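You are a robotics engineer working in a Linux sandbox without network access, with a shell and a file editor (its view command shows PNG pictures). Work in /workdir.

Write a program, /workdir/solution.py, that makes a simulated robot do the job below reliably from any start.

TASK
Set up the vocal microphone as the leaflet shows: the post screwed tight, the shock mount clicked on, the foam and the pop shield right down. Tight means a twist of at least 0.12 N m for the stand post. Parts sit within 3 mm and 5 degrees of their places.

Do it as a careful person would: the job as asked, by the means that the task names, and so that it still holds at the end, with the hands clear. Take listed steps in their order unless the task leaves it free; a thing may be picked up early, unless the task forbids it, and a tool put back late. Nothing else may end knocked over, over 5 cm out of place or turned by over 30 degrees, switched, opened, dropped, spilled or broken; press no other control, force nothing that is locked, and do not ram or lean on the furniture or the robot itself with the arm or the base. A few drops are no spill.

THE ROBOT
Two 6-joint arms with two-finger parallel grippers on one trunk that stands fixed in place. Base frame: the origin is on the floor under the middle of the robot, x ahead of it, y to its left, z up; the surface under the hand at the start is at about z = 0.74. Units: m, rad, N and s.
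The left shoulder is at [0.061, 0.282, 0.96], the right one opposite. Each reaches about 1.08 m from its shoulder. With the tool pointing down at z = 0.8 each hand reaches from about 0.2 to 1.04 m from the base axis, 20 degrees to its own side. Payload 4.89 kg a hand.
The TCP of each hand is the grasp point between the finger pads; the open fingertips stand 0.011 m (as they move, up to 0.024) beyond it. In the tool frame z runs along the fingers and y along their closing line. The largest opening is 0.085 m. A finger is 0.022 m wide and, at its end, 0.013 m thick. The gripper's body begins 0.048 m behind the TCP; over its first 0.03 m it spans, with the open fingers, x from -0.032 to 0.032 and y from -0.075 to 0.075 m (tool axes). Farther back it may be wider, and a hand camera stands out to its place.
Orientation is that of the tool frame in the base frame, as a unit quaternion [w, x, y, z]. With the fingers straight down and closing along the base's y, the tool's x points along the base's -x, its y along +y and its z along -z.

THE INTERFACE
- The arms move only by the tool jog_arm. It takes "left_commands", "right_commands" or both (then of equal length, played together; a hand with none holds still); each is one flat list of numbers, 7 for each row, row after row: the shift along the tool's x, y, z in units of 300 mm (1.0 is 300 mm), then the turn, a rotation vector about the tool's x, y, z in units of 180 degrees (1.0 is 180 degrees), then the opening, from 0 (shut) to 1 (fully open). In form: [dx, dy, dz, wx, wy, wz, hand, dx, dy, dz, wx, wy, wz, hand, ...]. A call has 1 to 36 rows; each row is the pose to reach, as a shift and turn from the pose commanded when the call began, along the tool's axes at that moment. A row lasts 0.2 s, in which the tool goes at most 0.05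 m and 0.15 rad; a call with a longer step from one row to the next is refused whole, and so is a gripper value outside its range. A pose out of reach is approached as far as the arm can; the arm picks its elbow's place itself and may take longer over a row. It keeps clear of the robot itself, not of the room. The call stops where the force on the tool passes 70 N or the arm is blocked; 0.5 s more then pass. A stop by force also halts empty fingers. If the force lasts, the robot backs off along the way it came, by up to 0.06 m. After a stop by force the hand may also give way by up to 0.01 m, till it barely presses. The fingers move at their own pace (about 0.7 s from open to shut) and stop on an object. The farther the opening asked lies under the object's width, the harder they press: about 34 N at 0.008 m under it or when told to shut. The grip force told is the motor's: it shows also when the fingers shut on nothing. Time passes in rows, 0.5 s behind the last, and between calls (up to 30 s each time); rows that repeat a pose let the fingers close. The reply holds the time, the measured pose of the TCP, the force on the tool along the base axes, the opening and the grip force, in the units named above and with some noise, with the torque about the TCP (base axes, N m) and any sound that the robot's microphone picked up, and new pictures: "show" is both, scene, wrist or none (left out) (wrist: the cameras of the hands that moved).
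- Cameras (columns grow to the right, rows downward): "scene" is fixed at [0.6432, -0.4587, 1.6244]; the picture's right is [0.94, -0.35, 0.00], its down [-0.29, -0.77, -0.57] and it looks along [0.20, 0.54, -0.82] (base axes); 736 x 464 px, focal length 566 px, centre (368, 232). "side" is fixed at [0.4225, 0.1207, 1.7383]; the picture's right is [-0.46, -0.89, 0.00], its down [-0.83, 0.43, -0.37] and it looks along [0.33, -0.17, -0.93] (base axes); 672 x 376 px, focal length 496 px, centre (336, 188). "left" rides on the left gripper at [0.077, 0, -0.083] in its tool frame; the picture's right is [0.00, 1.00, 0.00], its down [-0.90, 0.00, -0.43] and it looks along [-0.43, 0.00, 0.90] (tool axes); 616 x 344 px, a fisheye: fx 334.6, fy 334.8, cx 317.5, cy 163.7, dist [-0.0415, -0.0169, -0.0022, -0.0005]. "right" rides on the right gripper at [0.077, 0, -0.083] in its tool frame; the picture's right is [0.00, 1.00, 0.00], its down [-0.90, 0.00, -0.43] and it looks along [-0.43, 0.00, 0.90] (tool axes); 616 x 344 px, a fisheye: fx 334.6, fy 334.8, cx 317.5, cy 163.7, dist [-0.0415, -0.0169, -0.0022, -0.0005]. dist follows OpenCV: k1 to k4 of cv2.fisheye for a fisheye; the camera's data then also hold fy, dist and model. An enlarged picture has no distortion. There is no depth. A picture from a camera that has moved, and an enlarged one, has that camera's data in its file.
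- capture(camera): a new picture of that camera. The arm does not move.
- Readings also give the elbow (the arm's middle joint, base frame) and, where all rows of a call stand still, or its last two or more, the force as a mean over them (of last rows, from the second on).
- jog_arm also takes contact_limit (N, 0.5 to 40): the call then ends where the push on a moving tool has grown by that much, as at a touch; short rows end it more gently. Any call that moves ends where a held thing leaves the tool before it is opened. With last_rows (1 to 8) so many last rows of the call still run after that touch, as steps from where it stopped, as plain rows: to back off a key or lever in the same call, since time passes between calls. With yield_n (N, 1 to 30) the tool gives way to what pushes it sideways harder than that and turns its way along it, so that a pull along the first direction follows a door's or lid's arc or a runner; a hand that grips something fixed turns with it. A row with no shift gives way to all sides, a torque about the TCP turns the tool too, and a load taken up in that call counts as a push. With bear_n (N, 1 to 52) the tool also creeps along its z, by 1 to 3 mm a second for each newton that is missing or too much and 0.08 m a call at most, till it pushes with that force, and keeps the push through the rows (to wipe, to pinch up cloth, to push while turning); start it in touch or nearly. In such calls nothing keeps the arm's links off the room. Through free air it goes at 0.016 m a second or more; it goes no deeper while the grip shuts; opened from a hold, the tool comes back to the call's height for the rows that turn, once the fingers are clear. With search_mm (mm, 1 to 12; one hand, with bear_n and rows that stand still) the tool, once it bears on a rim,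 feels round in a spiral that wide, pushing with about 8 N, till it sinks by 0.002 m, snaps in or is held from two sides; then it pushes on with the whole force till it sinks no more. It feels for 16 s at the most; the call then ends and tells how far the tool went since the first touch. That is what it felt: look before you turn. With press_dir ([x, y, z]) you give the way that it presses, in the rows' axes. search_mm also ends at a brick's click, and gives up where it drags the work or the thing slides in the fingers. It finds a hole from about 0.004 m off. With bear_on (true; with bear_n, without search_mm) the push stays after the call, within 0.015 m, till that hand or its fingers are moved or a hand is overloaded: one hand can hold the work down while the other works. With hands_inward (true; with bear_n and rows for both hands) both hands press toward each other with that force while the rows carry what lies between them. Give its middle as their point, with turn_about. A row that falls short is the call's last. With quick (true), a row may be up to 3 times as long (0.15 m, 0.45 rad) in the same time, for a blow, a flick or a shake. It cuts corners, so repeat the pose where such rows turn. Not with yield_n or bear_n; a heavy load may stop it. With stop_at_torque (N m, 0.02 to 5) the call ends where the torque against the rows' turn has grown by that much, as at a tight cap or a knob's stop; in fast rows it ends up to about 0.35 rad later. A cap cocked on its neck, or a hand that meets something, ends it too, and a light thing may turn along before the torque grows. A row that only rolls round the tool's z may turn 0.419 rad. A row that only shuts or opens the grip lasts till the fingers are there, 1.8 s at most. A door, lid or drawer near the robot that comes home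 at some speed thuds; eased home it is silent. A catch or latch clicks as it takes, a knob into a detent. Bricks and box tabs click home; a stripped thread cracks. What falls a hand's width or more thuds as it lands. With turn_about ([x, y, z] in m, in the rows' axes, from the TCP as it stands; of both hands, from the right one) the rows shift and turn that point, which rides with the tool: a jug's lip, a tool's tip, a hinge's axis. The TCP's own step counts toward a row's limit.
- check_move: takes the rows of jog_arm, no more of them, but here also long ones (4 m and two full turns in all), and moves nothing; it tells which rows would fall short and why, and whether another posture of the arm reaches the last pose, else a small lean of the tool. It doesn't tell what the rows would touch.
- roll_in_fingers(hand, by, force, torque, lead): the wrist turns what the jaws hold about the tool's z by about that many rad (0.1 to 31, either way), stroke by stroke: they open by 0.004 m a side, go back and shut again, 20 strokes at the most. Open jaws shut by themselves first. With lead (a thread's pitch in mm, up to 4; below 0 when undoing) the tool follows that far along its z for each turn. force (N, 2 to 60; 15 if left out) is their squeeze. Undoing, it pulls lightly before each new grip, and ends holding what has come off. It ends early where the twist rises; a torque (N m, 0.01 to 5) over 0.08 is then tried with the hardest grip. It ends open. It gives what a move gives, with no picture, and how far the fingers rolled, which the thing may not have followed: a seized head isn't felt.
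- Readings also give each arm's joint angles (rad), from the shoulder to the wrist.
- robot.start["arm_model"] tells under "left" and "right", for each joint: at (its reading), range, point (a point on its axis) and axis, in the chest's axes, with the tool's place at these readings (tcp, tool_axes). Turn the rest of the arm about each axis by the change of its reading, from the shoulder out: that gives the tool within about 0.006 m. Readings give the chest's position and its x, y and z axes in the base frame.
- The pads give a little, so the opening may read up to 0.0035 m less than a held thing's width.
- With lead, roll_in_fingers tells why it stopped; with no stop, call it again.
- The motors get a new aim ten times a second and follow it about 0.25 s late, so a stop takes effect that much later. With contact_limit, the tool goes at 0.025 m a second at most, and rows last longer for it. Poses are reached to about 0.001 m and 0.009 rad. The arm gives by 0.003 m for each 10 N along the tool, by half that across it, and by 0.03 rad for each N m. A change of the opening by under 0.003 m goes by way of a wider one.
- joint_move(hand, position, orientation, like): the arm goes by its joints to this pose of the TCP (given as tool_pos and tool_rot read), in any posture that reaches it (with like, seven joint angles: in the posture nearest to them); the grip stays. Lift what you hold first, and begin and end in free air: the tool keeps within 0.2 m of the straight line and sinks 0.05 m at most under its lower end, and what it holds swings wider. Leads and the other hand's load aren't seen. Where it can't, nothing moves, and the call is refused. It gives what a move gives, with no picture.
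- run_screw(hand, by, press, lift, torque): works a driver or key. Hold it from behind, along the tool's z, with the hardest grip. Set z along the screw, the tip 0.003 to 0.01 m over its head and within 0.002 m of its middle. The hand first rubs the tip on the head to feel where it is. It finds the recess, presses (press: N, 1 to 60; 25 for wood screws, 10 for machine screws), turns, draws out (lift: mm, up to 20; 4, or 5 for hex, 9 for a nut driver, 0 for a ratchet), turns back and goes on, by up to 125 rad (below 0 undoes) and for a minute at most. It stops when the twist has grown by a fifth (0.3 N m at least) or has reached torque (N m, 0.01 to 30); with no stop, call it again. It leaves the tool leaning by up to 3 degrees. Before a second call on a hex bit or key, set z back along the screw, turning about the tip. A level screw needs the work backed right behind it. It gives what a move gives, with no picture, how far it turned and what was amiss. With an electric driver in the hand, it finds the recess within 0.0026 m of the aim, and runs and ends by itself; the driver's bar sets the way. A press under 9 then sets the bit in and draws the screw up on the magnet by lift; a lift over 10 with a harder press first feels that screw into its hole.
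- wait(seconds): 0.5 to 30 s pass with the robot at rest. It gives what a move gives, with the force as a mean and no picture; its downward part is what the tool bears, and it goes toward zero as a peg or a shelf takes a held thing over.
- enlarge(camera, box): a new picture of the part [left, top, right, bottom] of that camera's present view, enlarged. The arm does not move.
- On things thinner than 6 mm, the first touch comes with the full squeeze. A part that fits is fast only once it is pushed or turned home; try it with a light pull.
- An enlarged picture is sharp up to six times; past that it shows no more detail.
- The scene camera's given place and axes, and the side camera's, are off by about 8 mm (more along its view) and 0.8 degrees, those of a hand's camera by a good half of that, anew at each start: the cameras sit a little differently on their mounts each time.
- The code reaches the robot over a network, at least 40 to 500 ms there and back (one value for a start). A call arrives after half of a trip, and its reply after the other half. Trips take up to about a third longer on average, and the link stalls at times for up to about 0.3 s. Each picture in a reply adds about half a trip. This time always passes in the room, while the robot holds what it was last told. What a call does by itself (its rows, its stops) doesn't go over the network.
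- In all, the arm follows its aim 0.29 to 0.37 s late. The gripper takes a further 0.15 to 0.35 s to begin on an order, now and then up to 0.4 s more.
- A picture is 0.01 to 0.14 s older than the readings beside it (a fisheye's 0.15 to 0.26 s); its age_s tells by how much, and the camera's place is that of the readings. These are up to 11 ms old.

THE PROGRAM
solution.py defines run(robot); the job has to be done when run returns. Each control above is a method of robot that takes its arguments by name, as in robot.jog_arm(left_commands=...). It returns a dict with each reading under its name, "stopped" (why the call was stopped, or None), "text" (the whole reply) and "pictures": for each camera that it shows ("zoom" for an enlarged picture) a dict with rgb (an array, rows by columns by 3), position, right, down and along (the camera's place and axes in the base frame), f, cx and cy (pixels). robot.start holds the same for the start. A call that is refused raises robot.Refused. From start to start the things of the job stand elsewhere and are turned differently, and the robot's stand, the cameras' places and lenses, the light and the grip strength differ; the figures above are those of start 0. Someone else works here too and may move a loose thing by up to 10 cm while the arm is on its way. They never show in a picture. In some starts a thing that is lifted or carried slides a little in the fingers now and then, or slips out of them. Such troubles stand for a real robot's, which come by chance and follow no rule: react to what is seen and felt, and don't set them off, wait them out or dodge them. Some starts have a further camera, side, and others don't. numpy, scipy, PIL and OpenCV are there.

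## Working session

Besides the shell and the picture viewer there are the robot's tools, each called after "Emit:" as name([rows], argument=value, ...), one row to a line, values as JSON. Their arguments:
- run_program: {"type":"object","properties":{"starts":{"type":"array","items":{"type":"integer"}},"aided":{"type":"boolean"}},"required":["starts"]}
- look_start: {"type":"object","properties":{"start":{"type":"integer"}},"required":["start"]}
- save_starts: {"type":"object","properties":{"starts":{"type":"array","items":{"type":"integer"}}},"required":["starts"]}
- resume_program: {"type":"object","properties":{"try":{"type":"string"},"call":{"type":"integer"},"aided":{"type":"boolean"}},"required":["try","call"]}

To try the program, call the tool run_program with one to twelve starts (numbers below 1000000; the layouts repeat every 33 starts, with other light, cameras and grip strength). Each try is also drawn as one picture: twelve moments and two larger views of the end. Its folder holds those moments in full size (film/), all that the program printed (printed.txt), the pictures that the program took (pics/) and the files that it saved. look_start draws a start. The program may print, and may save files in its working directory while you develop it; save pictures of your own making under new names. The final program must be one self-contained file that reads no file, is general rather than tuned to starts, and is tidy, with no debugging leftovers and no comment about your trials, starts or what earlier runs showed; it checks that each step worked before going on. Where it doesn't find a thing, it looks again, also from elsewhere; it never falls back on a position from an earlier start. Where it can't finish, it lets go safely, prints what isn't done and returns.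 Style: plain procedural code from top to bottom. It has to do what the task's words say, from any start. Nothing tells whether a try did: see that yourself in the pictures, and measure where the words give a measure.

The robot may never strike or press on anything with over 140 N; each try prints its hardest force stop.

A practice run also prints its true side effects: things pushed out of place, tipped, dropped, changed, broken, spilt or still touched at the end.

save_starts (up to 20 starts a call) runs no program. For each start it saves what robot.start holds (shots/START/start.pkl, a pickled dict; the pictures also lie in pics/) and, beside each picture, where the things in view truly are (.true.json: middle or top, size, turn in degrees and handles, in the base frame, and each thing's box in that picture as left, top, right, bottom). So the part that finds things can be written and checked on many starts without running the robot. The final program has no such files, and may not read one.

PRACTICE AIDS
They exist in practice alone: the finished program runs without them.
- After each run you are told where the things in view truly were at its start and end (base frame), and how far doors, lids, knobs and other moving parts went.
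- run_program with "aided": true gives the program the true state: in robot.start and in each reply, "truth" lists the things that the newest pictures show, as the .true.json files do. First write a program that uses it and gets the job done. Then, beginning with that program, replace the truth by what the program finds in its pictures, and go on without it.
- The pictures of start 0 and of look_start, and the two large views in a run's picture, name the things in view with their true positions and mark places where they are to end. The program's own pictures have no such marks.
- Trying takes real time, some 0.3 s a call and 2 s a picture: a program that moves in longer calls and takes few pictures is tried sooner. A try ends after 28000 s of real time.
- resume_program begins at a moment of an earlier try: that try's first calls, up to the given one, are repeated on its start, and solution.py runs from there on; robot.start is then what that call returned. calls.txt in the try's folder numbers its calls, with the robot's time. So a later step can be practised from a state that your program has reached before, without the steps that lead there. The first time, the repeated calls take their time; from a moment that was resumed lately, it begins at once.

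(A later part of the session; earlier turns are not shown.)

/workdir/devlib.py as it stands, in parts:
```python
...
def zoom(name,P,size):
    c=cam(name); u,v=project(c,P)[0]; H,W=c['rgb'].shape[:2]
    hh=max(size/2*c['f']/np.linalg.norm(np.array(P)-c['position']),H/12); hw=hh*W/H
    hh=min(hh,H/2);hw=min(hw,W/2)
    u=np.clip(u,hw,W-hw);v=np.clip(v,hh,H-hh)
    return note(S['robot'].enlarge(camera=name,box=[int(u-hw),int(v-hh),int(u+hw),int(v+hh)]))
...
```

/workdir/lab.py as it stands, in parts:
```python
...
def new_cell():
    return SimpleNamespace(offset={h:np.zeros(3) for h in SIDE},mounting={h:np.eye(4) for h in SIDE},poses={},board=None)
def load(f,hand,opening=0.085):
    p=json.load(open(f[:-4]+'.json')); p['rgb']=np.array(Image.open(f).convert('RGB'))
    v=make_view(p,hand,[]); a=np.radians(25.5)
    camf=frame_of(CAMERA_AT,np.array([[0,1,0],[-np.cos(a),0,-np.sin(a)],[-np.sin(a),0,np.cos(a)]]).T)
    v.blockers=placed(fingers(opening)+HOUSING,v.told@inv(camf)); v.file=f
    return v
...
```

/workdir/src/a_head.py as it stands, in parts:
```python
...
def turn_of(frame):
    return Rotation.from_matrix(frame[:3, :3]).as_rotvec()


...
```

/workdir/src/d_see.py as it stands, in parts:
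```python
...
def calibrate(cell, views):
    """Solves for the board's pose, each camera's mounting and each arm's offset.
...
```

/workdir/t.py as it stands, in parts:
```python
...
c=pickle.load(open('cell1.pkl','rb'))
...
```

```bash
cd /workdir; cat src/c_arm.py src/d_see.py
```

```text
# ---------------------------------------------------------------- the arms

SIDE = dict(left=1, right=-1)
OTHER = dict(left='right', right='left')
UPPER_ARM, FOREARM, WRIST_SIDE, WRIST_STEP, WRIST_TO_TCP = 0.425, 0.3922, 0.1333, 0.0997, 0.2417
JOINT_LOW = np.array([-1.5, -0.9, 0.3, -0.6, 0.45, -2.9])
JOINT_HIGH = np.array([1.5, 1.7, 2.5, 4.2, 2.7, 2.9])
FULL_OPENING = 0.085
CAMERA_AT = np.array([0.077, 0, -0.083])
HOUSING = [block((0, 0, -72), (44, 156, 48)), block((0, 68, -42), (32, 18, 16)), block((0, -68, -42), (32, 18, 16)),
           turned([(0, -240), (40, -240), (40, -85), (32, -55), (0, -55)]), block((-45, 0, -107), (24, 44, 40))]
CAMERA_BOX = [block((70, 0, -103), (64, 46, 50))]


def cross(a, b):
    return np.array([a[1] * b[2] - a[2] * b[1], a[2] * b[0] - a[0] * b[2], a[0] * b[1] - a[1] * b[0]])


def shoulder_of(hand):
    return np.array([0.06, 0.42 * SIDE[hand], 0.96])


def joints_for(hand, tool):
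    """Pan, lift, elbow, wrist pitch, wrist yaw and roll for a tool pose, elbow up;
    an elbow angle of zero means out of reach."""
    x, y, z = tool[:3, :3].T
    wrist = tool[:3, 3] - WRIST_TO_TCP * z - shoulder_of(hand)
    pan = np.arctan2(wrist[1], wrist[0]) + SIDE[hand] * np.arcsin(min(1, WRIST_SIDE / norm(wrist[:2])))
    out, across = np.array([np.cos(pan), np.sin(pan), 0]), np.array([-np.sin(pan), np.cos(pan), 0])
    step = unit(cross(z, across))
    wrist = wrist - WRIST_STEP * step
    span = np.hypot(wrist @ out, wrist[2])
    elbow = np.arccos(np.clip((span ** 2 - UPPER_ARM ** 2 - FOREARM ** 2) / (2 * UPPER_ARM * FOREARM), -1, 1))
    lift = np.arctan2(wrist @ out, wrist[2]) - np.arctan2(FOREARM * np.sin(elbow), UPPER_ARM + FOREARM * np.cos(elbow))
    pitch = np.arctan2(step[2], step @ out) + lift + elbow
    return np.array([pan, lift, elbow, pitch, np.arccos(np.clip(z @ across, -1, 1)), np.arctan2(step @ y, -step @ x)])


def arm_chain(hand, joints):
    """The tool pose for joint angles, and the corners of the arm from the shoulder to the wrist."""
    pan, lift, elbow, pitch, yaw, roll = joints
    out, across = np.array([np.cos(pan), np.sin(pan), 0]), np.array([-np.sin(pan), np.cos(pan), 0])
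    shoulder, inward = shoulder_of(hand), -SIDE[hand] * WRIST_SIDE * across
    bend = shoulder + UPPER_ARM * (np.sin(lift) * out + np.cos(lift) * UP)
    end = bend + FOREARM * (np.sin(lift + elbow) * out + np.cos(lift + elbow) * UP)
    step = np.cos(pitch - lift - elbow) * out + np.sin(pitch - lift - elbow) * UP
    wrist = end + inward + WRIST_STEP * step
    z = np.cos(yaw) * across + np.sin(yaw) * cross(across, step)
    x = np.sin(roll) * cross(step, z) - np.cos(roll) * step
    tool = frame_of(wrist + WRIST_TO_TCP * z, np.array([x, cross(z, x), z]).T)
    return tool, np.array([shoulder + inward, bend + inward, bend, end, end + inward, wrist])


def joint_margin(joints):
    return min((joints - JOINT_LOW).min(), (JOINT_HIGH - joints).min())


def arm_balls(corners):
    """Centres of balls of 7 cm radius that cover an arm's links."""
    return np.concatenate([np.linspace(a, b, int(norm(b - a) / 0.06) + 2)[1:] for a, b in zip(corners, corners[1:])])


def tip_reach(opening):
    """How far the fingertips stand beyond the TCP."""
    return 0.024 - 0.013 * (opening / FULL_OPENING) ** 2


def fingers(opening):
    side, tip = opening / 2 / MM, tip_reach(opening) / MM
    return [piece for sign in (1, -1) for piece in (block((0, sign * (side + 6.5), tip - 22), (22, 13, 44)),
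                                                    block((0, sign * (side + 17), tip - 54), (38, 32, 24)))]


# ---------------------------------------------------------------- pictures

def make_view(picture, hand, blockers):
    """A hand camera's picture with its pose as told, and the robot's pieces that may hide things in it."""
    axes = Rotation.from_matrix(np.c_[picture['right'], picture['down'], picture['along']]).as_matrix()
    told = frame_of(picture['position'], axes)
    rgb = np.asarray(picture['rgb'], np.uint8)
    return SimpleNamespace(hand=hand, told=told, frame=told, focal=picture['f'], blockers=blockers, rgb=rgb,
                           centre=np.array([picture['cx'], picture['cy']]) - 0.5,
                           tone=np.log(rgb.astype(np.float32) + 20))


def project(view, points):
    local = to_local(view.frame, points)
    return (view.centre + view.focal * local[..., :2] / np.maximum(local[..., 2:], 1e-3)).astype(np.float32)


def in_picture(view, pixels, border=2):
    return ((pixels > border) & (pixels < np.array(view.rgb.shape[1::-1]) - 1 - border)).all(-1)


def sample(image, pixels):
    flat = pixels.reshape(-1, 2)
    padded = np.resize(flat, (len(flat) // 4096 + 1, 4096, 2))
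    values = cv2.remap(image, padded, None, cv2.INTER_LINEAR, borderMode=cv2.BORDER_CONSTANT)
    return values.reshape(-1, *image.shape[2:])[:len(flat)].reshape(*pixels.shape[:-1], *image.shape[2:])


def open_pixels(view):
    """One where the picture is not covered by the robot's hands."""
    mask = np.ones(view.rgb.shape[:2], np.float32)
    for piece in view.blockers:
        corners = corners_of(piece)
        if to_local(view.frame, corners)[:, 2].min() > 0.01:
            cv2.fillConvexPoly(mask, cv2.convexHull(project(view, corners).astype(np.int32)), 0)
    return cv2.erode(mask, np.ones((9, 9), np.uint8))


def best_peaks(profiles, weights=1):
    """The place (with its fraction) and the height of the best local maximum in each row."""
    middle = profiles[:, 1:-1]
    peaks = (middle >= profiles[:, :-2]) & (middle > profiles[:, 2:])
    rows, k = np.arange(len(profiles)), (middle * peaks * weights).argmax(1) + 1
    before, top, after = (profiles[rows, k + d] for d in (-1, 0, 1))
    fraction = np.clip(0.5 * (before - after) / np.minimum(before - 2 * top + after, -1e-9), -0.5, 0.5)
    return k + fraction, top * peaks[rows, k - 1]


# ---------------------------------------------------------------- calibration on the board

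def find_board(views):
    """The board's rough pose: the rectangle that is bluer than the wood around it."""
    step = 4 * MM
    plane = lattice(*(np.arange(a, b, step) for a, b in zip(WORK_LOW, WORK_HIGH)), [BOARD_TOP])[:, :, 0]
    total, count = 0, 1e-3
    for view in views:
        pixels = project(view, plane)
        seen = sample(open_pixels(view), pixels)
        total = total + seen * np.clip(sample(view.tone[..., 2] - view.tone[..., 0], pixels), -0.5, 0.1)
        count = count + seen
    blue = np.where(count > 0.5, total / count, -0.4).astype(np.float32)
    patch, found = lattice(*[np.arange(-72, 73) * step] * 2, [0])[:, :, 0], []
    for yaw in np.arange(-44, 45, 2) * DEGREE:
        beyond = (np.abs(to_local(spun(yaw), patch)[..., :2]) - BOARD_HALF).max(-1)
        kernel = np.where(beyond < 0, 1.0 * (beyond > -0.03), -0.85 * (beyond < 0.03))
        score = cv2.filter2D(blue, -1, kernel / np.abs(kernel).sum(), borderType=cv2.BORDER_REPLICATE)
        found.append((score.max(), yaw, score.argmax()))
    _, yaw, place = max(found)
    return motion(plane.reshape(-1, 3)[place], UP * yaw)


def grid_offsets(view, ridges, board, reach):
    """Points on the board's grid lines, their normals, and how far off the picture shows the lines."""
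    marks = lattice(np.arange(-3, 4) * GRID_PITCH, np.arange(-0.1625, 0.17, 0.025), [0]).reshape(-1, 3)
    points = to_world(board, np.r_[marks, marks[:, [1, 0, 2]]])
    across = np.repeat(board[:3, :2].T, len(marks), axis=0)
    lengthwise = np.cross(across, UP)
    offsets = np.arange(-reach, reach, 0.3 * MM)
    pixels = project(view, points[:, None, None] + across[:, None, None] * offsets[:, None, None]
                     + lengthwise[:, None, None] * np.linspace(-0.01, 0.01, 21)[:, None])
    strips = sample(ridges, pixels)
    profiles = strips.mean(2)
    place, height = best_peaks(profiles)
    plain = (strips.std(2).max(1) < 0.016) & (profiles.min(1) > -0.014)
    good = in_picture(view, pixels).all((1, 2)) & plain & (height > 0.004) & (height < 0.028)
    normals = unit(np.cross(lengthwise, points - view.frame[:3, 3]))
    errors = (offsets[0] + place * 0.3 * MM) * (normals * across).sum(1)
    return points[good], normals[good], errors[good]


def correct(cell, view):
    view.frame = frame_of(cell.offset[view.hand]) @ view.told @ cell.mounting[view.hand]


def calibrate(cell, views):
    """Solves for the board's pose, each camera's mounting and each arm's offset.
    Returns how many stretches of grid line each camera has matched."""
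    rough = find_board(views)
    ridges = []
    for view in views:
        grey = view.tone.mean(2)
        ridges.append(np.clip(cv2.GaussianBlur(grey, (0, 0), 0.8) - cv2.GaussianBlur(grey, (0, 0), 2.5), -0.03, 0.03))
    # Unknowns: board x, y, yaw; for each hand its offset, camera shift and camera turn; the same for each view.
    spread = np.r_[0.02, 0.02, 0.05, np.tile([2, 2, 4, 5, 5, 10, 8, 8, 8], 2) * MM,
                   np.tile([0.2, 0.2, 0.2, 0.7, 0.7, 0.7], len(views)) * MM]
    first = dict(left=3, right=12)
    x = np.zeros(len(spread))

    def apply():
        cell.board = rough @ motion((x[0], x[1], 0), UP * x[2])
        for hand, i in first.items():
            cell.offset[hand], cell.mounting[hand] = x[i:i + 3], motion(x[i + 3:i + 6], x[i + 6:i + 9])
        for k, view in enumerate(views):
            correct(cell, view)
            view.frame = view.frame @ motion(*x[21 + 6 * k:27 + 6 * k].reshape(2, 3))

    for reach in np.array([16, 16, 10, 6, 4, 3, 3]) * MM:
        apply()
        rows, errors, hands = [], [], []
        for k, view in enumerate(views):
            points, normals, error = grid_offsets(view, ridges[k], cell.board, reach)
            row, i, axes = np.zeros((len(points), len(x))), first[view.hand], view.frame[:3, :3]
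            camera = np.c_[normals @ axes, np.cross(points - view.frame[:3, 3], normals) @ axes]
            row[:, :2] = normals @ rough[:3, :2]
            row[:, 2] = np.cross(points - cell.board[:3, 3], normals)[:, 2]
            row[:, i:i + 9], row[:, 21 + 6 * k:27 + 6 * k] = -np.c_[normals, camera], -camera
            rows.append(row)
            errors.append(error)
            hands += [view.hand] * len(points)
        rows, errors, step = np.concatenate(rows), np.concatenate(errors), np.zeros(len(x))
        for scale in reach / np.array([2, 4, 8, 12]):
            weighted = rows.T / (scale ** 2 + (errors - rows @ step) ** 2)
            step = np.linalg.solve(weighted @ rows + np.diag(spread ** -2), weighted @ errors - x / spread ** 2)
        x = x + step
    apply()
    matched = np.array(hands)[np.abs(errors - rows @ step) < 0.3 * MM]
    return {hand: (matched == hand).sum() for hand in SIDE}


def ground_at(cell, points):
    """The height of the table or the board under each point."""
    on_board = (np.abs(to_local(cell.board, points)[..., :2]) < BOARD_HALF).all(-1)
    return np.where(on_board, BOARD_TOP, TABLE_TOP)
```

```bash
cd /workdir; cat src/e_fit.py; cat lab.py; cat t2.py; cat devlib.py; cat solution.py
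```

```text
# ---------------------------------------------------------------- fitting a shape to pictures

def clear_edges(view, shape, others, spacing):
    """The shape's edge points and normals that lie in the picture with nothing in front."""
    eye = view.frame[:3, 3]
    middle = np.mean([to_world(piece.frame, piece.middle) for piece in shape], axis=0)
    if not in_picture(view, project(view, middle), -0.3 * view.focal):
        return np.zeros((0, 3)), np.zeros((0, 3))
    points, normals = visible_edges(shape, eye, spacing)
    clear = in_picture(view, project(view, points), 8)
    clear[clear] = ray_gap(view.blockers + others, points[clear], eye, 3 * MM) > 1.5 * MM
    return points[clear], normals[clear]


def edge_offsets(view, points, normals, reach):
    """How far along each normal the picture shows an edge, and how plain (0 to 1) that edge is."""
    sight = points - view.frame[:3, 3]
    pixel = norm(sight, axis=1).mean() / view.focal
    step = max(0.6 * pixel, reach / 12)
    count = int(reach / step) + 5
    offsets = np.arange(-count, count + 1) * step
    aside = np.cross(normals, unit(sight)) * max(1.5 * pixel, 0.4 * MM)
    line = points[:, None] + normals[:, None] * offsets[:, None]
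    strips = sample(view.tone, project(view, line + aside[:, None] * np.array([-1, 0, 1])[:, None, None, None]))
    slopes = norm(ndimage.gaussian_filter1d(strips.mean(0), 1.2, axis=1, order=1, mode='nearest'), axis=2)
    drift = ndimage.gaussian_filter1d(norm(strips[2] - strips[0], axis=2), 1.2, axis=1, mode='nearest')
    place, height = best_peaks(slopes, np.exp(-(offsets[1:-1] / reach) ** 2))
    drift = drift[np.arange(len(place)), np.round(place).astype(int)]
    return offsets[0] + place * step, height ** 2 / (height ** 2 + (0.25 * drift) ** 2 + 0.02 ** 2)


def fit(views, shape, pose, others, pivot, spread, reach):
    """Moves a shape until its edges lie on those of the pictures. It may stray from its first
    pose by about spread (three shifts, three turns) along the axes of the pivot frame.
    Returns the pose, the share of its edges that the pictures confirm, and their number."""
    x, start, spread = np.zeros(6), pose, np.array(spread)
    for rounds, stage in enumerate(np.geomspace(reach, 1.2 * MM, 7)):
        if rounds % 3 == 0:
            edges = [(view, *clear_edges(view, placed(shape, pose), others, 3 * MM)) for view in views]
            edges = [(view, to_local(pose, p), n @ pose[:3, :3]) for view, p, n in edges if len(p) > 5]
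        if not edges:
            return start, 0.0, 0
        rows, errors, weights, slack = [], [], [], []
        for view, points, normals in edges:
            points, normals = to_world(pose, points), normals @ pose[:3, :3].T
            error, weight = edge_offsets(view, points, normals, stage)
            normals = normals @ pivot[:3, :3]
            rows.append(np.c_[normals, np.cross(to_local(pivot, points), normals)])
            errors.append(error)
            weights.append(weight)
            slack.append(np.full(len(error), 0.5 * MM + 0.5 * norm(pose[:3, 3] - view.frame[:3, 3]) / view.focal))
        rows, errors, weights, slack = map(np.concatenate, (rows, errors, weights, slack))
        step = np.zeros(6)
        for scale in stage / np.array([1.5, 3, 3]):
            weighted = rows.T * weights / (1 + ((errors - rows @ step) / scale) ** 2) ** 2 / (1.5 * MM) ** 2
            step = np.linalg.solve(weighted @ rows + np.diag(spread ** -2), weighted @ errors - x / spread ** 2)
        x = x + step
        pose = pivot @ motion(x[:3], x[3:]) @ inv(pivot) @ start
    return pose, np.mean(weights * (np.abs(errors - rows @ step) < slack)), len(errors)


def support(views, shape, others):
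    """The share of a shape's edges that the pictures show within about a millimetre and a half."""
    hits = [np.zeros(5)]
    for view in views:
        points, normals = clear_edges(view, shape, others, 3 * MM)
        if len(points):
            error, weight = edge_offsets(view, points, normals, 2 * MM)
            hits.append(weight * np.exp(-(error / (1.5 * MM)) ** 2))
    return np.concatenate(hits).mean()


# ---------------------------------------------------------------- searching for a part

LOOKS = dict(base=('dark', 12), post=('metal', 38), mount=('dark', 35), mic=('dark', 100),
             foam=('orange', 35), shield=('dark', 0))
FREE = [0.02, 0.02, 0.02, 0.3, 0.3, 0.3]
FLAT = [0.02, 0.02, 1e-5, 1e-5, 1e-5, 0.3]


def tint_map(view, tint):
    """How well each pixel suits a kind of surface, from 0 to 1."""
    tone = cv2.GaussianBlur(view.tone, (0, 0), 2)
    grey = tone.mean(2)
    if tint == 'orange':
        return np.clip((tone[..., 0] - tone[..., 1] - 0.35) / 0.2, 0, 1)
    colour = np.ptp(tone - np.median(tone[::8, ::8], axis=(0, 1)) * 0.5, axis=2)
    light = grey - np.percentile(grey[::8, ::8], 75)
    if tint == 'dark':
        return np.clip((-light - 0.25) / 0.25, 0, 1) * np.clip((0.7 - colour) / 0.2, 0, 1)
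    busy = cv2.morphologyEx(cv2.GaussianBlur(view.tone.mean(2), (0, 0), 1), cv2.MORPH_GRADIENT, np.ones((15, 15)))
    return np.clip((busy - 0.1) / 0.15, 0, 1) * np.clip((light + 1.1) / 0.3, 0, 1) * np.clip((0.7 - colour) / 0.2, 0, 1)


def tint_votes(views, tint, points):
    """For each point, the share of the pictures that show that kind of surface there."""
    total, count = 0, 0.5
    for view in views:
        mask = open_pixels(view)
        votes = sample(np.dstack([tint_map(view, tint) * mask, mask]).astype(np.float32), project(view, points))
        total, count = total + votes[..., 0], count + votes[..., 1]
    return total / count


def edge_maps(view, radius):
    """For eight directions, whether an edge across that direction lies within some pixels."""
    tone = cv2.GaussianBlur(view.tone, (0, 0), 1)
    dx, dy = (cv2.Sobel(tone, -1, *order, scale=1 / 8) for order in ((1, 0), (0, 1)))
    xx, xy, yy = (dx * dx).sum(2), (dx * dy).sum(2), (dy * dy).sum(2)
    disc = cv2.getStructuringElement(cv2.MORPH_ELLIPSE, (2 * radius + 1, 2 * radius + 1))
    maps = np.array([cv2.dilate(((xx * c * c + 2 * xy * c * s + yy * s * s) / (xx + yy + 0.03 ** 2)) ** 3, disc)
                     for c, s in np.float32([(np.cos(a), np.sin(a)) for a in np.arange(8) * np.pi / 8])])
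    return np.pad((maps - 0.6 * maps.mean(0)) * open_pixels(view), ((0, 0), (1, 1), (1, 1)))


def outline_templates(piece, count=48):
    """A turned piece's edge points and normals as seen from every tenth degree off its axis."""
    templates = []
    for angle in np.clip(np.arange(19) * 10, 1, 179) * DEGREE:
        eye = piece.middle + 0.4 * np.array([np.sin(angle), 0, np.cos(angle)])
        points, normals = visible_edges(placed([piece], inv(piece.frame)), eye, 2 * MM)
        pick = np.linspace(0, len(points) - 1, count).astype(int)
        templates.append(np.r_[points[pick], points[pick] + MM * normals[pick]] - piece.middle)
    return np.float32(templates)


def match(views, maps, templates, centres, axes):
    """Scores many guesses of a turned piece's centre and axis against the pictures' edges."""
    total, count, half = np.zeros(len(centres)), np.full(len(centres), 1.5), templates.shape[1] // 2
    for view, edges in zip(views, maps):
        mask = sample(open_pixels(view), project(view, centres)) > 0.5
        for chunk in np.array_split(np.flatnonzero(mask), len(centres) // 4000 + 1):
            centre, z = np.float32(to_local(view.frame, centres[chunk])), np.float32(axes[chunk] @ view.frame[:3, :3])
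            y = unit(np.cross(centre, z))
            angle = np.arccos(np.clip(-(unit(centre) * z).sum(1), -1, 1))
            local = templates[np.round(angle / (10 * DEGREE)).astype(int)] @ np.stack([np.cross(y, z), y, z], 1)
            local += centre[:, None]
            u, v = (local[..., k] / local[..., 2] * np.float32(view.focal) for k in (0, 1))
            way = np.round(np.arctan2(v[:, half:] - v[:, :half], u[:, half:] - u[:, :half]) * (8 / np.pi)).astype(int)
            col = np.clip(u[:, :half] + np.float32(view.centre[0] + 1.5), 0, edges.shape[2] - 1).astype(int)
            row = np.clip(v[:, :half] + np.float32(view.centre[1] + 1.5), 0, edges.shape[1] - 1).astype(int)
            total[chunk] += edges[way & 7, row, col].mean(1)
        count += mask
    return total / count


def directions(count):
    """Directions spread evenly over the sphere."""
    z = 1 - 2 * (np.arange(count) + 0.5) / count
    angle = np.arange(count) * np.pi * (3 - np.sqrt(5))
    return np.c_[np.sqrt(1 - z * z) * np.cos(angle), np.sqrt(1 - z * z) * np.sin(angle), z]


def level_directions(count):
    angle = np.arange(count) * 2 * np.pi / count
    return np.c_[np.cos(angle), np.sin(angle), 0 * angle]


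def guesses(cell, views, name, axes, gaps, others):
    """Centres and axes for a part's main piece at which the pictures show its colour,
    with its lowest point within the gaps above the ground."""
    piece, (tint, height) = SHAPES[name][0], LOOKS[name]
    radii, heights = (piece.outline - [0, height * MM]).T
    drops = -(np.outer(axes[:, 2], heights) - np.outer(np.sqrt(1 - axes[:, 2] ** 2), radii)).min(1)
    levels = np.arange(TABLE_TOP + drops.min() + gaps[0], BOARD_TOP + drops.max() + gaps[1] + 4 * MM, 4 * MM)
    spots = lattice(*(np.arange(a, b, 4 * MM) for a, b in zip(WORK_LOW, WORK_HIGH)), levels).reshape(-1, 3)
    votes = tint_votes(views, tint, spots)
    spots, votes = spots[votes > 0.5], votes[votes > 0.5]
    free = distance_to(others, spots) > 4 * MM
    spots, votes = spots[free], votes[free]
    gap = np.float32(spots[:, 2] - ground_at(cell, spots))[:, None] - np.float32(drops)
    i, j = np.nonzero((gap > gaps[0]) & (gap < gaps[1]))
    keep = np.argsort(-votes[i], kind='stable')[:250000]
    i, j = i[keep], j[keep]
    return spots[i] + axes[j] * (piece.middle[2] - height * MM), axes[j], votes[i]


def best_guesses(views, name, centres, axes, votes):
    """The few best distinct guesses, each sharpened by a local search, as poses of the main piece."""
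    piece, rng, frames = SHAPES[name][0], np.random.default_rng(0), []
    templates = outline_templates(piece)
    scores = match(views, [edge_maps(view, 4) for view in views], templates, centres, axes) * votes
    maps = [edge_maps(view, 2) for view in views]
    while len(frames) < 5 and scores.max() > 0.6 * max([0] + [first for _, first, _ in frames]):
        k = scores.argmax()
        centre, axis, first = centres[k], axes[k], scores[k]
        scores[(norm(centres - centre, axis=1) < 0.015) & (axes @ axis > 0.85)] = 0
        for size in (1, 0.7, 0.4, 0.25):
            shifts, leans = rng.normal(size=(2, 300, 3)) * size * (np.arange(300) > 0)[:, None]
            near, ways = centre + shifts * 2.5 * MM, unit(axis + leans * 0.08)
            local = match(views, maps, templates, near, ways)
            centre, axis = near[local.argmax()], ways[local.argmax()]
        frames.append((local.max(), first, along_axis(centre, axis) @ frame_of(-piece.middle)))
    frames.sort(key=lambda entry: -entry[0])
    return [frame for score, _, frame in frames[:3] if score > 0.75 * frames[0][0]]


def settle(cell, views, name, pose, others, reach):
    """Fits a loose part; one that stands about upright on the ground is set quite upright."""
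    shape = SHAPES[name]
    pivot = pose @ frame_of(to_world(shape[0].frame, shape[0].middle))
    pose, share, count = fit(views, shape, pose, others, pivot, FREE, reach)
    foot = np.r_[pose[:2, 3], ground_at(cell, pose[:3, 3])]
    if name != 'shield' and tilt_of(pose) < 4 * DEGREE and abs(pose[2, 3] - foot[2]) < 3 * MM:
        pose = motion(foot, UP * np.arctan2(pose[1, 0], pose[0, 0]))
        pose, share, count = fit(views, shape, pose, others, pose, FLAT, 2 * MM)
    return pose, share, count


def search(cell, views, name, others):
    """Looks for a part all over the table: first as it usually stands, then lying any way."""
    shape, best = SHAPES[name], (None, 0.0, 0)
    usual = (level_directions(24), (0.138, 0.150)) if name == 'shield' else (UP[None], (-2.5 * MM, 2.5 * MM))
    ways = directions(400)
    for axes, gaps in (usual, (ways[ways[:, 2] > -0.2], (-3 * MM, 6 * MM)), (directions(200), (-3 * MM, 0.05))):
        centres, axes, votes = guesses(cell, views, name, axes, gaps, others)
        for frame in best_guesses(views, name, centres, axes, votes) if len(votes) else []:
            pose = frame @ inv(shape[0].frame)
            if len(shape) > 1:
                frame = fit(views, shape[:1], pose, others, frame, FREE, 3 * MM)[0] @ shape[0].frame
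                poses = [frame @ spun(angle) @ inv(shape[0].frame) for angle in np.arange(0, 360, 3) * DEGREE]
                pose = max(poses, key=lambda p: support(views[::2], placed(shape[1:], p), others))
            best = max(best, settle(cell, views, name, pose, others, 3 * MM), key=lambda entry: entry[1])
        if best[1] > SURE[name]:
            break
    return best

SURE=dict(base=0.6,post=0.5,mount=0.55,mic=0.55,foam=0.6,shield=0.55)
import glob,json,time,sys,pickle
for f in sorted(glob.glob('/workdir/src/[a-y]_*.py')): exec(compile(open(f).read(),f,'exec'))
from PIL import Image
np.set_printoptions(precision=3,suppress=True,linewidth=170)
def new_cell():
    return SimpleNamespace(offset={h:np.zeros(3) for h in SIDE},mounting={h:np.eye(4) for h in SIDE},poses={},board=None)
def load(f,hand,opening=0.085):
    p=json.load(open(f[:-4]+'.json')); p['rgb']=np.array(Image.open(f).convert('RGB'))
    v=make_view(p,hand,[]); a=np.radians(25.5)
    camf=frame_of(CAMERA_AT,np.array([[0,1,0],[-np.cos(a),0,-np.sin(a)],[-np.sin(a),0,np.cos(a)]]).T)
    v.blockers=placed(fingers(opening)+HOUSING,v.told@inv(camf)); v.file=f
    return v
def survey_views(run,k=0):
    fs=sorted(glob.glob(f'/workdir/runs/{run}/pics/*zoom.png'))[k:24:2]
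    return [load(f,'right' if i<6 else 'left') for i,f in enumerate(fs)]
def draw(v,shape,size=300,others=[],pad=0.6,gam=0.7):
    P,N=clear_edges(v,shape,others,0.002)
    if len(P)<3: return np.zeros((size,size,3),np.uint8)
    uv=project(v,P); m=(uv.min(0)+uv.max(0))/2; h=np.ptp(uv,axis=0).max()*pad; s=size/2/h
    im=cv2.warpAffine((255*(v.rgb/255)**gam).astype(np.uint8),np.array([[s,0,size/2-s*m[0]],[0,s,size/2-s*m[1]]]),(size,size),flags=cv2.INTER_CUBIC)
    e,w=edge_offsets(v,P,N,0.0012); sl=0.0005+0.5*norm(P[0]-v.frame[:3,3])/v.focal
    for p,ok in zip((uv-m)*s+size/2,(abs(e)<sl)&(w>0.5)): cv2.circle(im,tuple(np.round(p*16).astype(int).tolist()),12,(0,255,0) if ok else (255,0,255),-1,cv2.LINE_AA,4)
    return im
def sheet(ims,cols,out='/workdir/v/a.png'):
    ims=ims+[ims[0]*0]*(-len(ims)%cols); Image.fromarray(np.vstack([np.hstack(ims[i:i+cols]) for i in range(0,len(ims),cols)])).save(out)
FULL=dict(base='round stand base',post='stand post',mount='shock mount',mic='vocal microphone',foam='foam windscreen',shield='pop shield')
MID=dict(base=17,post=38,mount=26,mic=62.5,foam=34,shield=112)
def truth(s):
    T={}
    for f in glob.glob(f'/workdir/shots/{s%33}/pics/*.true.json'):
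        for t in json.load(open(f))['things']: T[t['name']]=t
    return T
exec(open('/workdir/src/a_head.py').read()); exec(open('/workdir/src/c_arm.py').read())
np.set_printoptions(precision=2,suppress=True,linewidth=160)
CAM=np.array([0.077,0,-0.083])
def viewing_pose(eye,target,heading):
    along=unit(np.array(target)-eye); h=np.array([np.cos(heading),np.sin(heading),0])
    y=unit(np.cross(UP,h)); y=unit(y-along*(y@along))
    side=np.cross(y,along); a=0.28
    z=np.cos(a)*along+np.sin(a)*side; R=np.c_[np.cross(y,z),y,z]
    return frame_of(eye-R@CAM,R)
SV=[((0.72,0.00,1.17),(0.86,0.16),60),((0.62,0.16,1.17),(0.70,0.16),10),((0.50,-0.04,1.13),(0.78,0.02),-20),((0.50,0.28,1.13),(0.76,0.08),-35),((0.74,0.36,1.13),(0.76,0.06),-90),((0.76,0.12,1.18),(0.80,0.08),-160)]
if __name__=='__main__':
 for h in('left','right'):
  s=SIDE[h]; H=np.eye(9)/np.array([10,10,10,5,5,10,3,3,10])**2
  for C,P,hd in SV:
    T=viewing_pose(np.array(C)*[1,s,1]+[0,0.03,0],np.array([*P,0.75])*[1,s,1]+[0,0.03,0],np.radians(hd*s)); q=joints_for(h,T); print(h,T[:3,3],T[:3,2],q,reachable(q))
    J=np.c_[np.zeros((3,3)),T[:3,:3],np.eye(3)]/0.3; H+=J.T@J; H[:3,:3]+=np.eye(3)/0.6**2
  print(np.sqrt(np.diag(inv(H))))
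import numpy as np, pickle
from scipy.spatial.transform import Rotation as Rot
np.set_printoptions(precision=4,suppress=True,linewidth=160)
S={}
def A(*a): return np.array(a,float)
def begin(robot):
    S['robot']=robot; S['r']=robot.start; S['open']={h:min(1,robot.start[h+'_opening']/0.085) for h in('left','right')}; S['T']={}; note(robot.start)
def note(r):
    if 'left_tool_pos' in r or 'right_tool_pos' in r:
        S['r']={**S['r'],**r}
    tr=r.get('truth')
    if tr:
        for t in (tr['things'] if isinstance(tr,dict) else tr): S['T'][t['name']]=t
    return r
def pose(h):
    r=S['r']; q=r[h+'_tool_rot']
    return np.array(r[h+'_tool_pos']),Rot.from_quat([*q[1:],q[0]]).as_matrix()
def down(yaw,tilt=0):
    return Rot.from_euler('z',yaw,degrees=True).as_matrix()@Rot.from_euler('y',-tilt,degrees=True).as_matrix()@np.diag([-1.,1,-1])
def brief(h,r,tag=''):
    p,R=pose(h); t=r['text']
    extra=[l[:150] for l in t.split("\n") if not l.startswith(("left","right","chest","time_s","stopped","truth"))]
    print(tag,'t',S['r']['time_s'],'p',p,'z',R[:,2],'F',S['r'][h+'_wrist_force'],'T',S['r'][h+'_ft_torque'],'o',S['r'][h+'_opening'],S['r'][h+'_grip_force'],"stop",str(r["stopped"])[:90],extra)
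def go(h,p=None,R=None,o=None,step=0.04,astep=0.13,hold=0,tag=None,**kw):
    p0,R0=pose(h)
    p=p0 if p is None else np.array(p,float); R=R0 if R is None else R
    if o is not None: S['open'][h]=o
    while True:
        p0,R0=pose(h)
        d=R0.T@(p-p0); w=Rot.from_matrix(R0.T@R).as_rotvec()
        n=max(1,int(np.ceil(max(np.linalg.norm(d)/step,np.linalg.norm(w)/astep))))
        m=min(n,36-hold)
        rows=[]
        for k in list(range(1,m+1))+[m]*hold: rows+=[*(d*k/n/0.3),*(w*k/n/np.pi),S['open'][h]]
        r=note(S['robot'].jog_arm(**{h+'_commands':[float(x) for x in rows]},**kw))
        if m==n or r['stopped']: break
    if tag is not None: brief(h,r,tag)
    return r
def still(h,n=2,o=None,tag=None,**kw):
    if o is not None: S['open'][h]=o
    r=note(S['robot'].jog_arm(**{h+'_commands':[0,0,0,0,0,0,float(S['open'][h])]*n},**kw))
    if tag is not None: brief(h,r,tag)
    return r
def project(c,P):
    X=(np.atleast_2d(P)-c['position'])@np.array([c['right'],c['down'],c['along']]).T
    if c.get('model')=='fisheye':
        r=np.hypot(X[:,0],X[:,1]); th=np.arctan2(r,X[:,2]); k=c['dist']
        s=th*(1+k[0]*th**2+k[1]*th**4+k[2]*th**6+k[3]*th**8)/np.maximum(r,1e-9)
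        return np.c_[c['cx']+c['f']*X[:,0]*s,c['cy']+c['fy']*X[:,1]*s]
    return np.c_[c['cx']+c['f']*X[:,0]/X[:,2],c['cy']+c['f']*X[:,1]/X[:,2]]
def cam(name):
    if name not in S:
        S[name]=S['robot'].start if name in S['robot'].start['pictures'] else {**S['r'],**S['robot'].capture(camera=name)}
    st=S[name]; c=dict(st['pictures'][name])
    if name in('left','right'):
        q=st[name+'_tool_rot']; R0=Rot.from_quat([*q[1:],q[0]]).as_matrix(); p0=np.array(st[name+'_tool_pos'])
        p,R=pose(name); D=R@R0.T
        c['position']=p+D@(c['position']-p0)
        for k in('right','down','along'): c[k]=D@c[k]
    return c
def zoom(name,P,size):
    c=cam(name); u,v=project(c,P)[0]; H,W=c['rgb'].shape[:2]
    hh=max(size/2*c['f']/np.linalg.norm(np.array(P)-c['position']),H/12); hw=hh*W/H
    hh=min(hh,H/2);hw=min(hw,W/2)
    u=np.clip(u,hw,W-hw);v=np.clip(v,hh,H-hh)
    return note(S['robot'].enlarge(camera=name,box=[int(u-hw),int(v-hh),int(u+hw),int(v+hh)]))
def T(n):
    return next(t for k,t in S['T'].items() if n in k)
CAM_AT=A(0.077,0,-0.083)
def look_pose(C,P,flip=False):
    """tool pose with the camera at C looking at P, tool y level"""
    al=A(*P)-A(*C); al/=np.linalg.norm(al)
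    yaw=np.degrees(np.arctan2(al[1],al[0])); t=np.degrees(np.arccos(-al[2]))
    R=down(yaw+180,-t-25.5) if flip else down(yaw,t-25.5)
    return A(*C)-R@CAM_AT,R
def ik(h,p,R):
    s=1 if h=='right' else -1
    W=p-0.242*R[:,2]; d=W[:2]-A(0.06,-0.42*s); D=np.linalg.norm(d)
    pan=np.arctan2(d[1],d[0])-s*np.arcsin(0.127/D)
    u=A(np.cos(pan),np.sin(pan),0); n=A(-u[1],u[0],0)
    a=np.cross(R[:,2],n); sa=np.linalg.norm(a); a/=sa
    W1=W-0.1*a-0.127*s*n-A(0.06,-0.42*s,0.96)
    return dict(reach=np.linalg.norm(W1),sing=sa,w1z=W1[2]+0.96,roll=np.arctan2(a@R[:,1],-a@R[:,0]))
def to(h,p,R,**kw):
    r=go(h,p,R,hold=1,**kw); q,Q=pose(h)
    e=np.linalg.norm(q-p)
    if e>0.004 or r['stopped']: print('SHORT',h,p,q,r['stopped'])
    return r
def shot(h,box): return note(S['robot'].enlarge(camera=h,box=box))
exec(open('/workdir/src/a_head.py').read()); exec(open('/workdir/src/c_arm.py').read())
def tool(h): return frame_of(*pose(h))
def jto(h,T,o=None,hold=1):
    if o is not None: S['open'][h]=o
    q0,q1=joints_for(h,tool(h)),joints_for(h,T); n=1
    while True:
        P=[arm_chain(h,q0+(q1-q0)*k/n)[0] for k in range(n+1)]
        if all(norm((b-a)[:3,3])<0.042 and Rot.from_matrix(a[:3,:3].T@b[:3,:3]).magnitude()<0.13 for a,b in zip(P,P[1:])): break
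        n+=1
    P=P[1:]+[P[-1]]*hold
    for k in range(0,len(P),20):
        I=inv(tool(h)); rows=[]
        for X in P[k:k+20]:
            D=I@X; rows+=[*(D[:3,3]/0.3),*(Rot.from_matrix(D[:3,:3]).as_rotvec()/np.pi),S['open'][h]]
        r=note(S['robot'].jog_arm(**{h+'_commands':[float(v) for v in rows]}))
    if norm((tool(h)-T)[:3,3])>0.004 or r['stopped']: print('SHORT',h,(tool(h)-T)[:3,3],r['stopped'])
    return r
import sys; sys.path.insert(0,'/workdir')
from devlib import *
from t2 import SV,viewing_pose
def park(h):
    jto(h,frame_of(A(0.42,0.5*SIDE[h],1.15),down(0)))
def run(robot):
    begin(robot)
    for h in SIDE:
        p,R=pose(h); to(h,(p[0],p[1],1.1),R)
    park('left')
    for h in('right','left'):
        s=SIDE[h]
        for C,P,hd in SV:
            X=viewing_pose(np.array(C)*[1,s,1]+[0,0.03,0],np.array([*P,0.75])*[1,s,1]+[0,0.03,0],np.radians(hd*s))
            r=jto(h,X); shot(h,[118,10,498,210]); shot(h,[198,40,418,180]); open('log.txt','a').write(str((h,tool(h).round(5).tolist()))+'\n')
        park(h)
```

```bash
cd /workdir; ls runs/007_start1/pics | head -100 | tr '\n' ' '; echo; head -c 1500 runs/007_start1/calls.txt; echo; cat t.py; cat runs/007_start1/pics/034_zoom.json; ls runs/011_start1/pics | tr '\n' ' '
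```

```text
000_left.json 000_left.png 000_right.json 000_right.png 000_scene.json 000_scene.png 000_side.json 000_side.png 003_zoom.json 003_zoom.png 006_zoom.json 006_zoom.png 008_zoom.json 008_zoom.png 011_zoom.json 011_zoom.png 013_zoom.json 013_zoom.png 017_zoom.json 017_zoom.png 020_zoom.json 020_zoom.png 022_zoom.json 022_zoom.png 025_zoom.json 025_zoom.png 027_zoom.json 027_zoom.png 032_zoom.json 032_zoom.png 034_zoom.json 034_zoom.png 035_zoom.json 035_zoom.png 036_zoom.json 036_zoom.png 037_zoom.json 037_zoom.png 038_zoom.json 038_zoom.png 039_zoom.json 039_zoom.png 045_zoom.json 045_zoom.png 048_zoom.json 048_zoom.png 050_zoom.json 050_zoom.png 054_zoom.json 054_zoom.png 055_zoom.json 055_zoom.png 057_zoom.json 057_zoom.png 
1 2.3 s jog_arm
2 3.8 s jog_arm
3 4.0 s enlarge
4 7.2 s jog_arm
5 7.3 s enlarge
6 9.9 s jog_arm
7 10.1 s enlarge
8 13.5 s jog_arm
9 13.6 s enlarge
10 15.6 s jog_arm
11 15.8 s enlarge
12 19.8 s jog_arm
13 22.5 s jog_arm
14 22.6 s enlarge
15 25.8 s jog_arm
16 26.0 s enlarge
17 28.6 s jog_arm
18 28.7 s enlarge
19 32.1 s jog_arm
20 32.3 s enlarge
21 35.2 s jog_arm
22 35.3 s enlarge
23 38.7 s jog_arm
24 42.0 s jog_arm
25 43.7 s jog_arm
26 43.9 s enlarge
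27 44.1 s enlarge
28 44.3 s enlarge
29 44.6 s enlarge
30 44.8 s enlarge
31 45.0 s enlarge
32 45.2 s enlarge
33 47.6 s jog_arm
34 49.7 s jog_arm
35 53.2 s jog_arm
36 54.3 s jog_arm
37 54.5 s enlarge
38 56.3 s jog_arm
39 56.4 s enlarge
40 58.2 s jog_arm
41 58.4 s enlarge
42 60.8 s jog_arm
43 64.2 s jog_arm
44 64.4 s enlarge
45 64.6 s enlarge
46 66.8 s jog_arm
47 67.0 s enlarge

from lab import *
import os
if not os.path.exists('cell1.pkl'):
    fs=sorted(glob.glob('runs/011_start1/pics/*zoom.png')); V=[load(f,'right' if i<16 else 'left') for i,f in enumerate(fs)]
    c=new_cell(); print(calibrate(c,V)); P={}
    for n,p in dict(base=motion((0.640,0.147,0.752),UP*-65*DEGREE),post=frame_of((0.679,-0.145,0.74)),mount=frame_of((0.745,-0.056,0.752)),mic=frame_of((0.848,-0.013,0.752)),foam=frame_of((0.801,0.1,0.752))).items():
        P[n]=fit(V,SHAPES[n],p,[],p,FLAT,0.003)[0]; print(n,P[n][:3,3]*1000)
    c.poses=P; pickle.dump(c,open('cell1.pkl','wb'))
c=pickle.load(open('cell1.pkl','rb'))
def L(run,n,h='right'):
    v=load(f'runs/{run}_start1/pics/{n:03d}_zoom.png',h); correct(c,v); return v
if __name__=='__main__':
  ims=[]
  for name,n in(('post',35),('mount',36),('mic',37),('foam',38),('base',34),('base',39)):
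    v=L('007',n); p=c.poses[name]; p2,s,k=fit([v],SHAPES[name],p,[],p,[3e-4]*3+[1e-4]*3,0.002); print(name,(p2-p)[:3,3]*1000,s)
    ims.append(draw(v,placed(SHAPES[name],p2),620,pad=0.55)[::-1,::-1])
  sheet(ims,3)
{"position": [0.4577, 0.0503, 0.801], "right": [0.1725, 0.985, -0.0016], "down": [0.0333, -0.0042, 0.9994], "along": [0.9844, -0.1725, -0.0336], "f": 437.7, "cx": -53.6, "cy": 408.8, "age_s": 0.187}000_left.json 000_left.png 000_right.json 000_right.png 000_scene.json 000_scene.png 000_side.json 000_side.png 005_zoom.json 005_zoom.png 007_zoom.json 007_zoom.png 009_zoom.json 009_zoom.png 012_zoom.json 012_zoom.png 014_zoom.json 014_zoom.png 017_zoom.json 017_zoom.png 019_zoom.json 019_zoom.png 021_zoom.json 021_zoom.png 024_zoom.json 024_zoom.png 026_zoom.json 026_zoom.png 028_zoom.json 028_zoom.png 031_zoom.json 031_zoom.png 033_zoom.json 033_zoom.png 035_zoom.json 035_zoom.png 038_zoom.json 038_zoom.png 040_zoom.json 040_zoom.png 047_zoom.json 047_zoom.png 049_zoom.json 049_zoom.png 051_zoom.json 051_zoom.png 054_zoom.json 054_zoom.png 056_zoom.json 056_zoom.png 058_zoom.json 058_zoom.png 061_zoom.json 061_zoom.png 063_zoom.json 063_zoom.png 065_zoom.json 065_zoom.png 068_zoom.json 068_zoom.png 070_zoom.json 070_zoom.png 072_zoom.json 072_zoom.png 075_zoom.json 075_zoom.png 077_zoom.json 077_zoom.png 079_zoom.json 079_zoom.png 082_zoom.json 082_zoom.png 
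```

```bash
cd /workdir; cat > t3.py <<'E'
from t import *
print('011', {h:(c.offset[h]*1000, c.mounting[h][:3,3]*1000, turn_of(c.mounting[h])*1000) for h in SIDE})
fs=sorted(glob.glob('runs/007_start1/pics/*zoom.png'))
for f in fs:
    p=json.load(open(f[:-4]+'.json')); print(f[-12:],p['position'],p['along'],p['f'],p['cx'],p['cy'])
V=[load(f,'right' if i<5 else 'left') for i,f in enumerate(fs[:10])]
c2=new_cell(); print(calibrate(c2,V))
print('007', {h:(c2.offset[h]*1000, c2.mounting[h][:3,3]*1000, turn_of(c2.mounting[h])*1000) for h in SIDE})
print(c.board[:3,3],c2.board[:3,3])
for r in ('007','011','013'):
    print(open(f'runs/{r}_start1/pics/000_right.json').read())
E
python t3.py
```

```text
011 {'left': (array([ 1.728,  0.121, -0.74 ]), array([ 1.89 ,  1.792, -0.789]), array([ 4.69 , -8.329,  1.05 ])), 'right': (array([-1.727, -0.107, -1.052]), array([-4.306,  0.009, -5.045]), array([ 3.461,  1.209, -6.856]))}
003_zoom.png [0.5437, -0.0798, 1.203] [0.431, 0.0006, -0.9024] 386.0 329.1 367.6
006_zoom.png [0.7015, -0.2046, 1.2034] [0.1116, 0.4172, -0.9019] 386.0 329.1 367.6
008_zoom.png [0.5267, 0.0252, 1.1717] [0.6714, 0.2454, -0.6994] 386.0 329.1 367.6
011_zoom.png [0.6565, 0.1654, 1.2005] [0.0879, -0.1547, -0.9841] 386.0 329.1 367.6
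013_zoom.png [0.6642, 0.0608, 1.1975] [0.2048, -0.0741, -0.976] 386.0 329.1 367.6
017_zoom.png [0.5401, 0.1598, 1.2045] [0.4305, -0.0009, -0.9026] 386.0 329.1 367.6
020_zoom.png [0.6988, 0.284, 1.2026] [0.1149, -0.4183, -0.9011] 386.0 329.1 367.6
022_zoom.png [0.5237, 0.0536, 1.1731] [0.6659, -0.2419, -0.7057] 386.0 329.1 367.6
025_zoom.png [0.6515, -0.0856, 1.2001] [0.0944, 0.1564, -0.9831] 386.0 329.1 367.6
027_zoom.png [0.6801, 0.0903, 1.1997] [0.2317, 0.0027, -0.9728] 386.0 329.1 367.6
032_zoom.png [0.4577, 0.0503, 0.8009] [0.9844, -0.1725, -0.0334] 386.0 329.1 367.6
034_zoom.png [0.4577, 0.0503, 0.801] [0.9844, -0.1725, -0.0336] 437.7 -53.6 408.8
035_zoom.png [0.4577, 0.0503, 0.801] [0.9844, -0.1725, -0.0337] 1324.5 1165.0 388.9
036_zoom.png [0.4577, 0.0503, 0.801] [0.9844, -0.1725, -0.0337] 1912.3 675.6 387.3
037_zoom.png [0.4577, 0.0503, 0.801] [0.9844, -0.1725, -0.0337] 1693.8 291.9 192.1
038_zoom.png [0.4577, 0.0503, 0.8011] [0.9844, -0.1725, -0.0337] 1769.9 -285.7 326.4
039_zoom.png [0.4577, 0.0503, 0.8011] [0.9844, -0.1725, -0.0337] 1081.4 -578.5 455.0
045_zoom.png [0.3971, 0.2482, 1.081] [0.6637, -0.748, -0.0002] 996.3 307.8 275.1
048_zoom.png [0.3971, 0.2483, 1.0811] [0.6638, -0.7479, -0.0002] 996.3 307.8 275.1
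050_zoom.png [0.3971, 0.2483, 1.081] [0.6638, -0.7479, -0.0002] 991.2 309.4 275.0
054_zoom.png [0.3971, 0.2483, 1.081] [0.6638, -0.7479, -0.0002] 753.4 307.8 256.7
055_zoom.png [0.3971, 0.2483, 1.081] [0.6638, -0.7479, -0.0002] 336.6 308.8 275.9
057_zoom.png [0.3971, 0.2483, 1.0811] [0.6638, -0.7479, -0.0002] 1601.3 310.3 355.4
{'left': np.int64(561), 'right': np.int64(591)}
007 {'left': (array([ 1.746,  0.233, -0.882]), array([ 1.45 ,  2.031, -0.809]), array([ 5.093, -7.429,  1.633])), 'right': (array([-1.747, -0.221, -0.035]), array([-3.805, -0.257, -4.01 ]), array([ 3.808,  0.366, -7.004]))}
[0.74  0.055 0.752] [0.74  0.055 0.752]
{"position": [0.4664, -0.1427, 1.178], "right": [0.0021, 1.0, 0.0017], "down": [0.9022, -0.0027, 0.4312], "along": [0.4313, 0.0006, -0.9022], "f": 334.6, "cx": 317.5, "cy": 163.7, "fy": 334.8, "dist": [-0.0415, -0.0169, -0.0022, -0.0005], "model": "fisheye", "age_s": 0.224}
{"position": [0.4664, -0.1427, 1.178], "right": [0.0021, 1.0, 0.0017], "down": [0.9022, -0.0027, 0.4312], "along": [0.4313, 0.0006, -0.9022], "f": 334.6, "cx": 317.5, "cy": 163.7, "fy": 334.8, "dist": [-0.0415, -0.0169, -0.0022, -0.0005], "model": "fisheye", "age_s": 0.224}Traceback (most recent call last):
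  File "/workdir/t3.py", line 11, in <module>
    print(open(f'runs/{r}_start1/pics/000_right.json').read())
          ~~~~^^^^^^^^^^^^^^^^^^^^^^^^^^^^^^^^^^^^^^^^
FileNotFoundError: [Errno 2] No such file or directory: 'runs/013_start1/pics/000_right.json'
```

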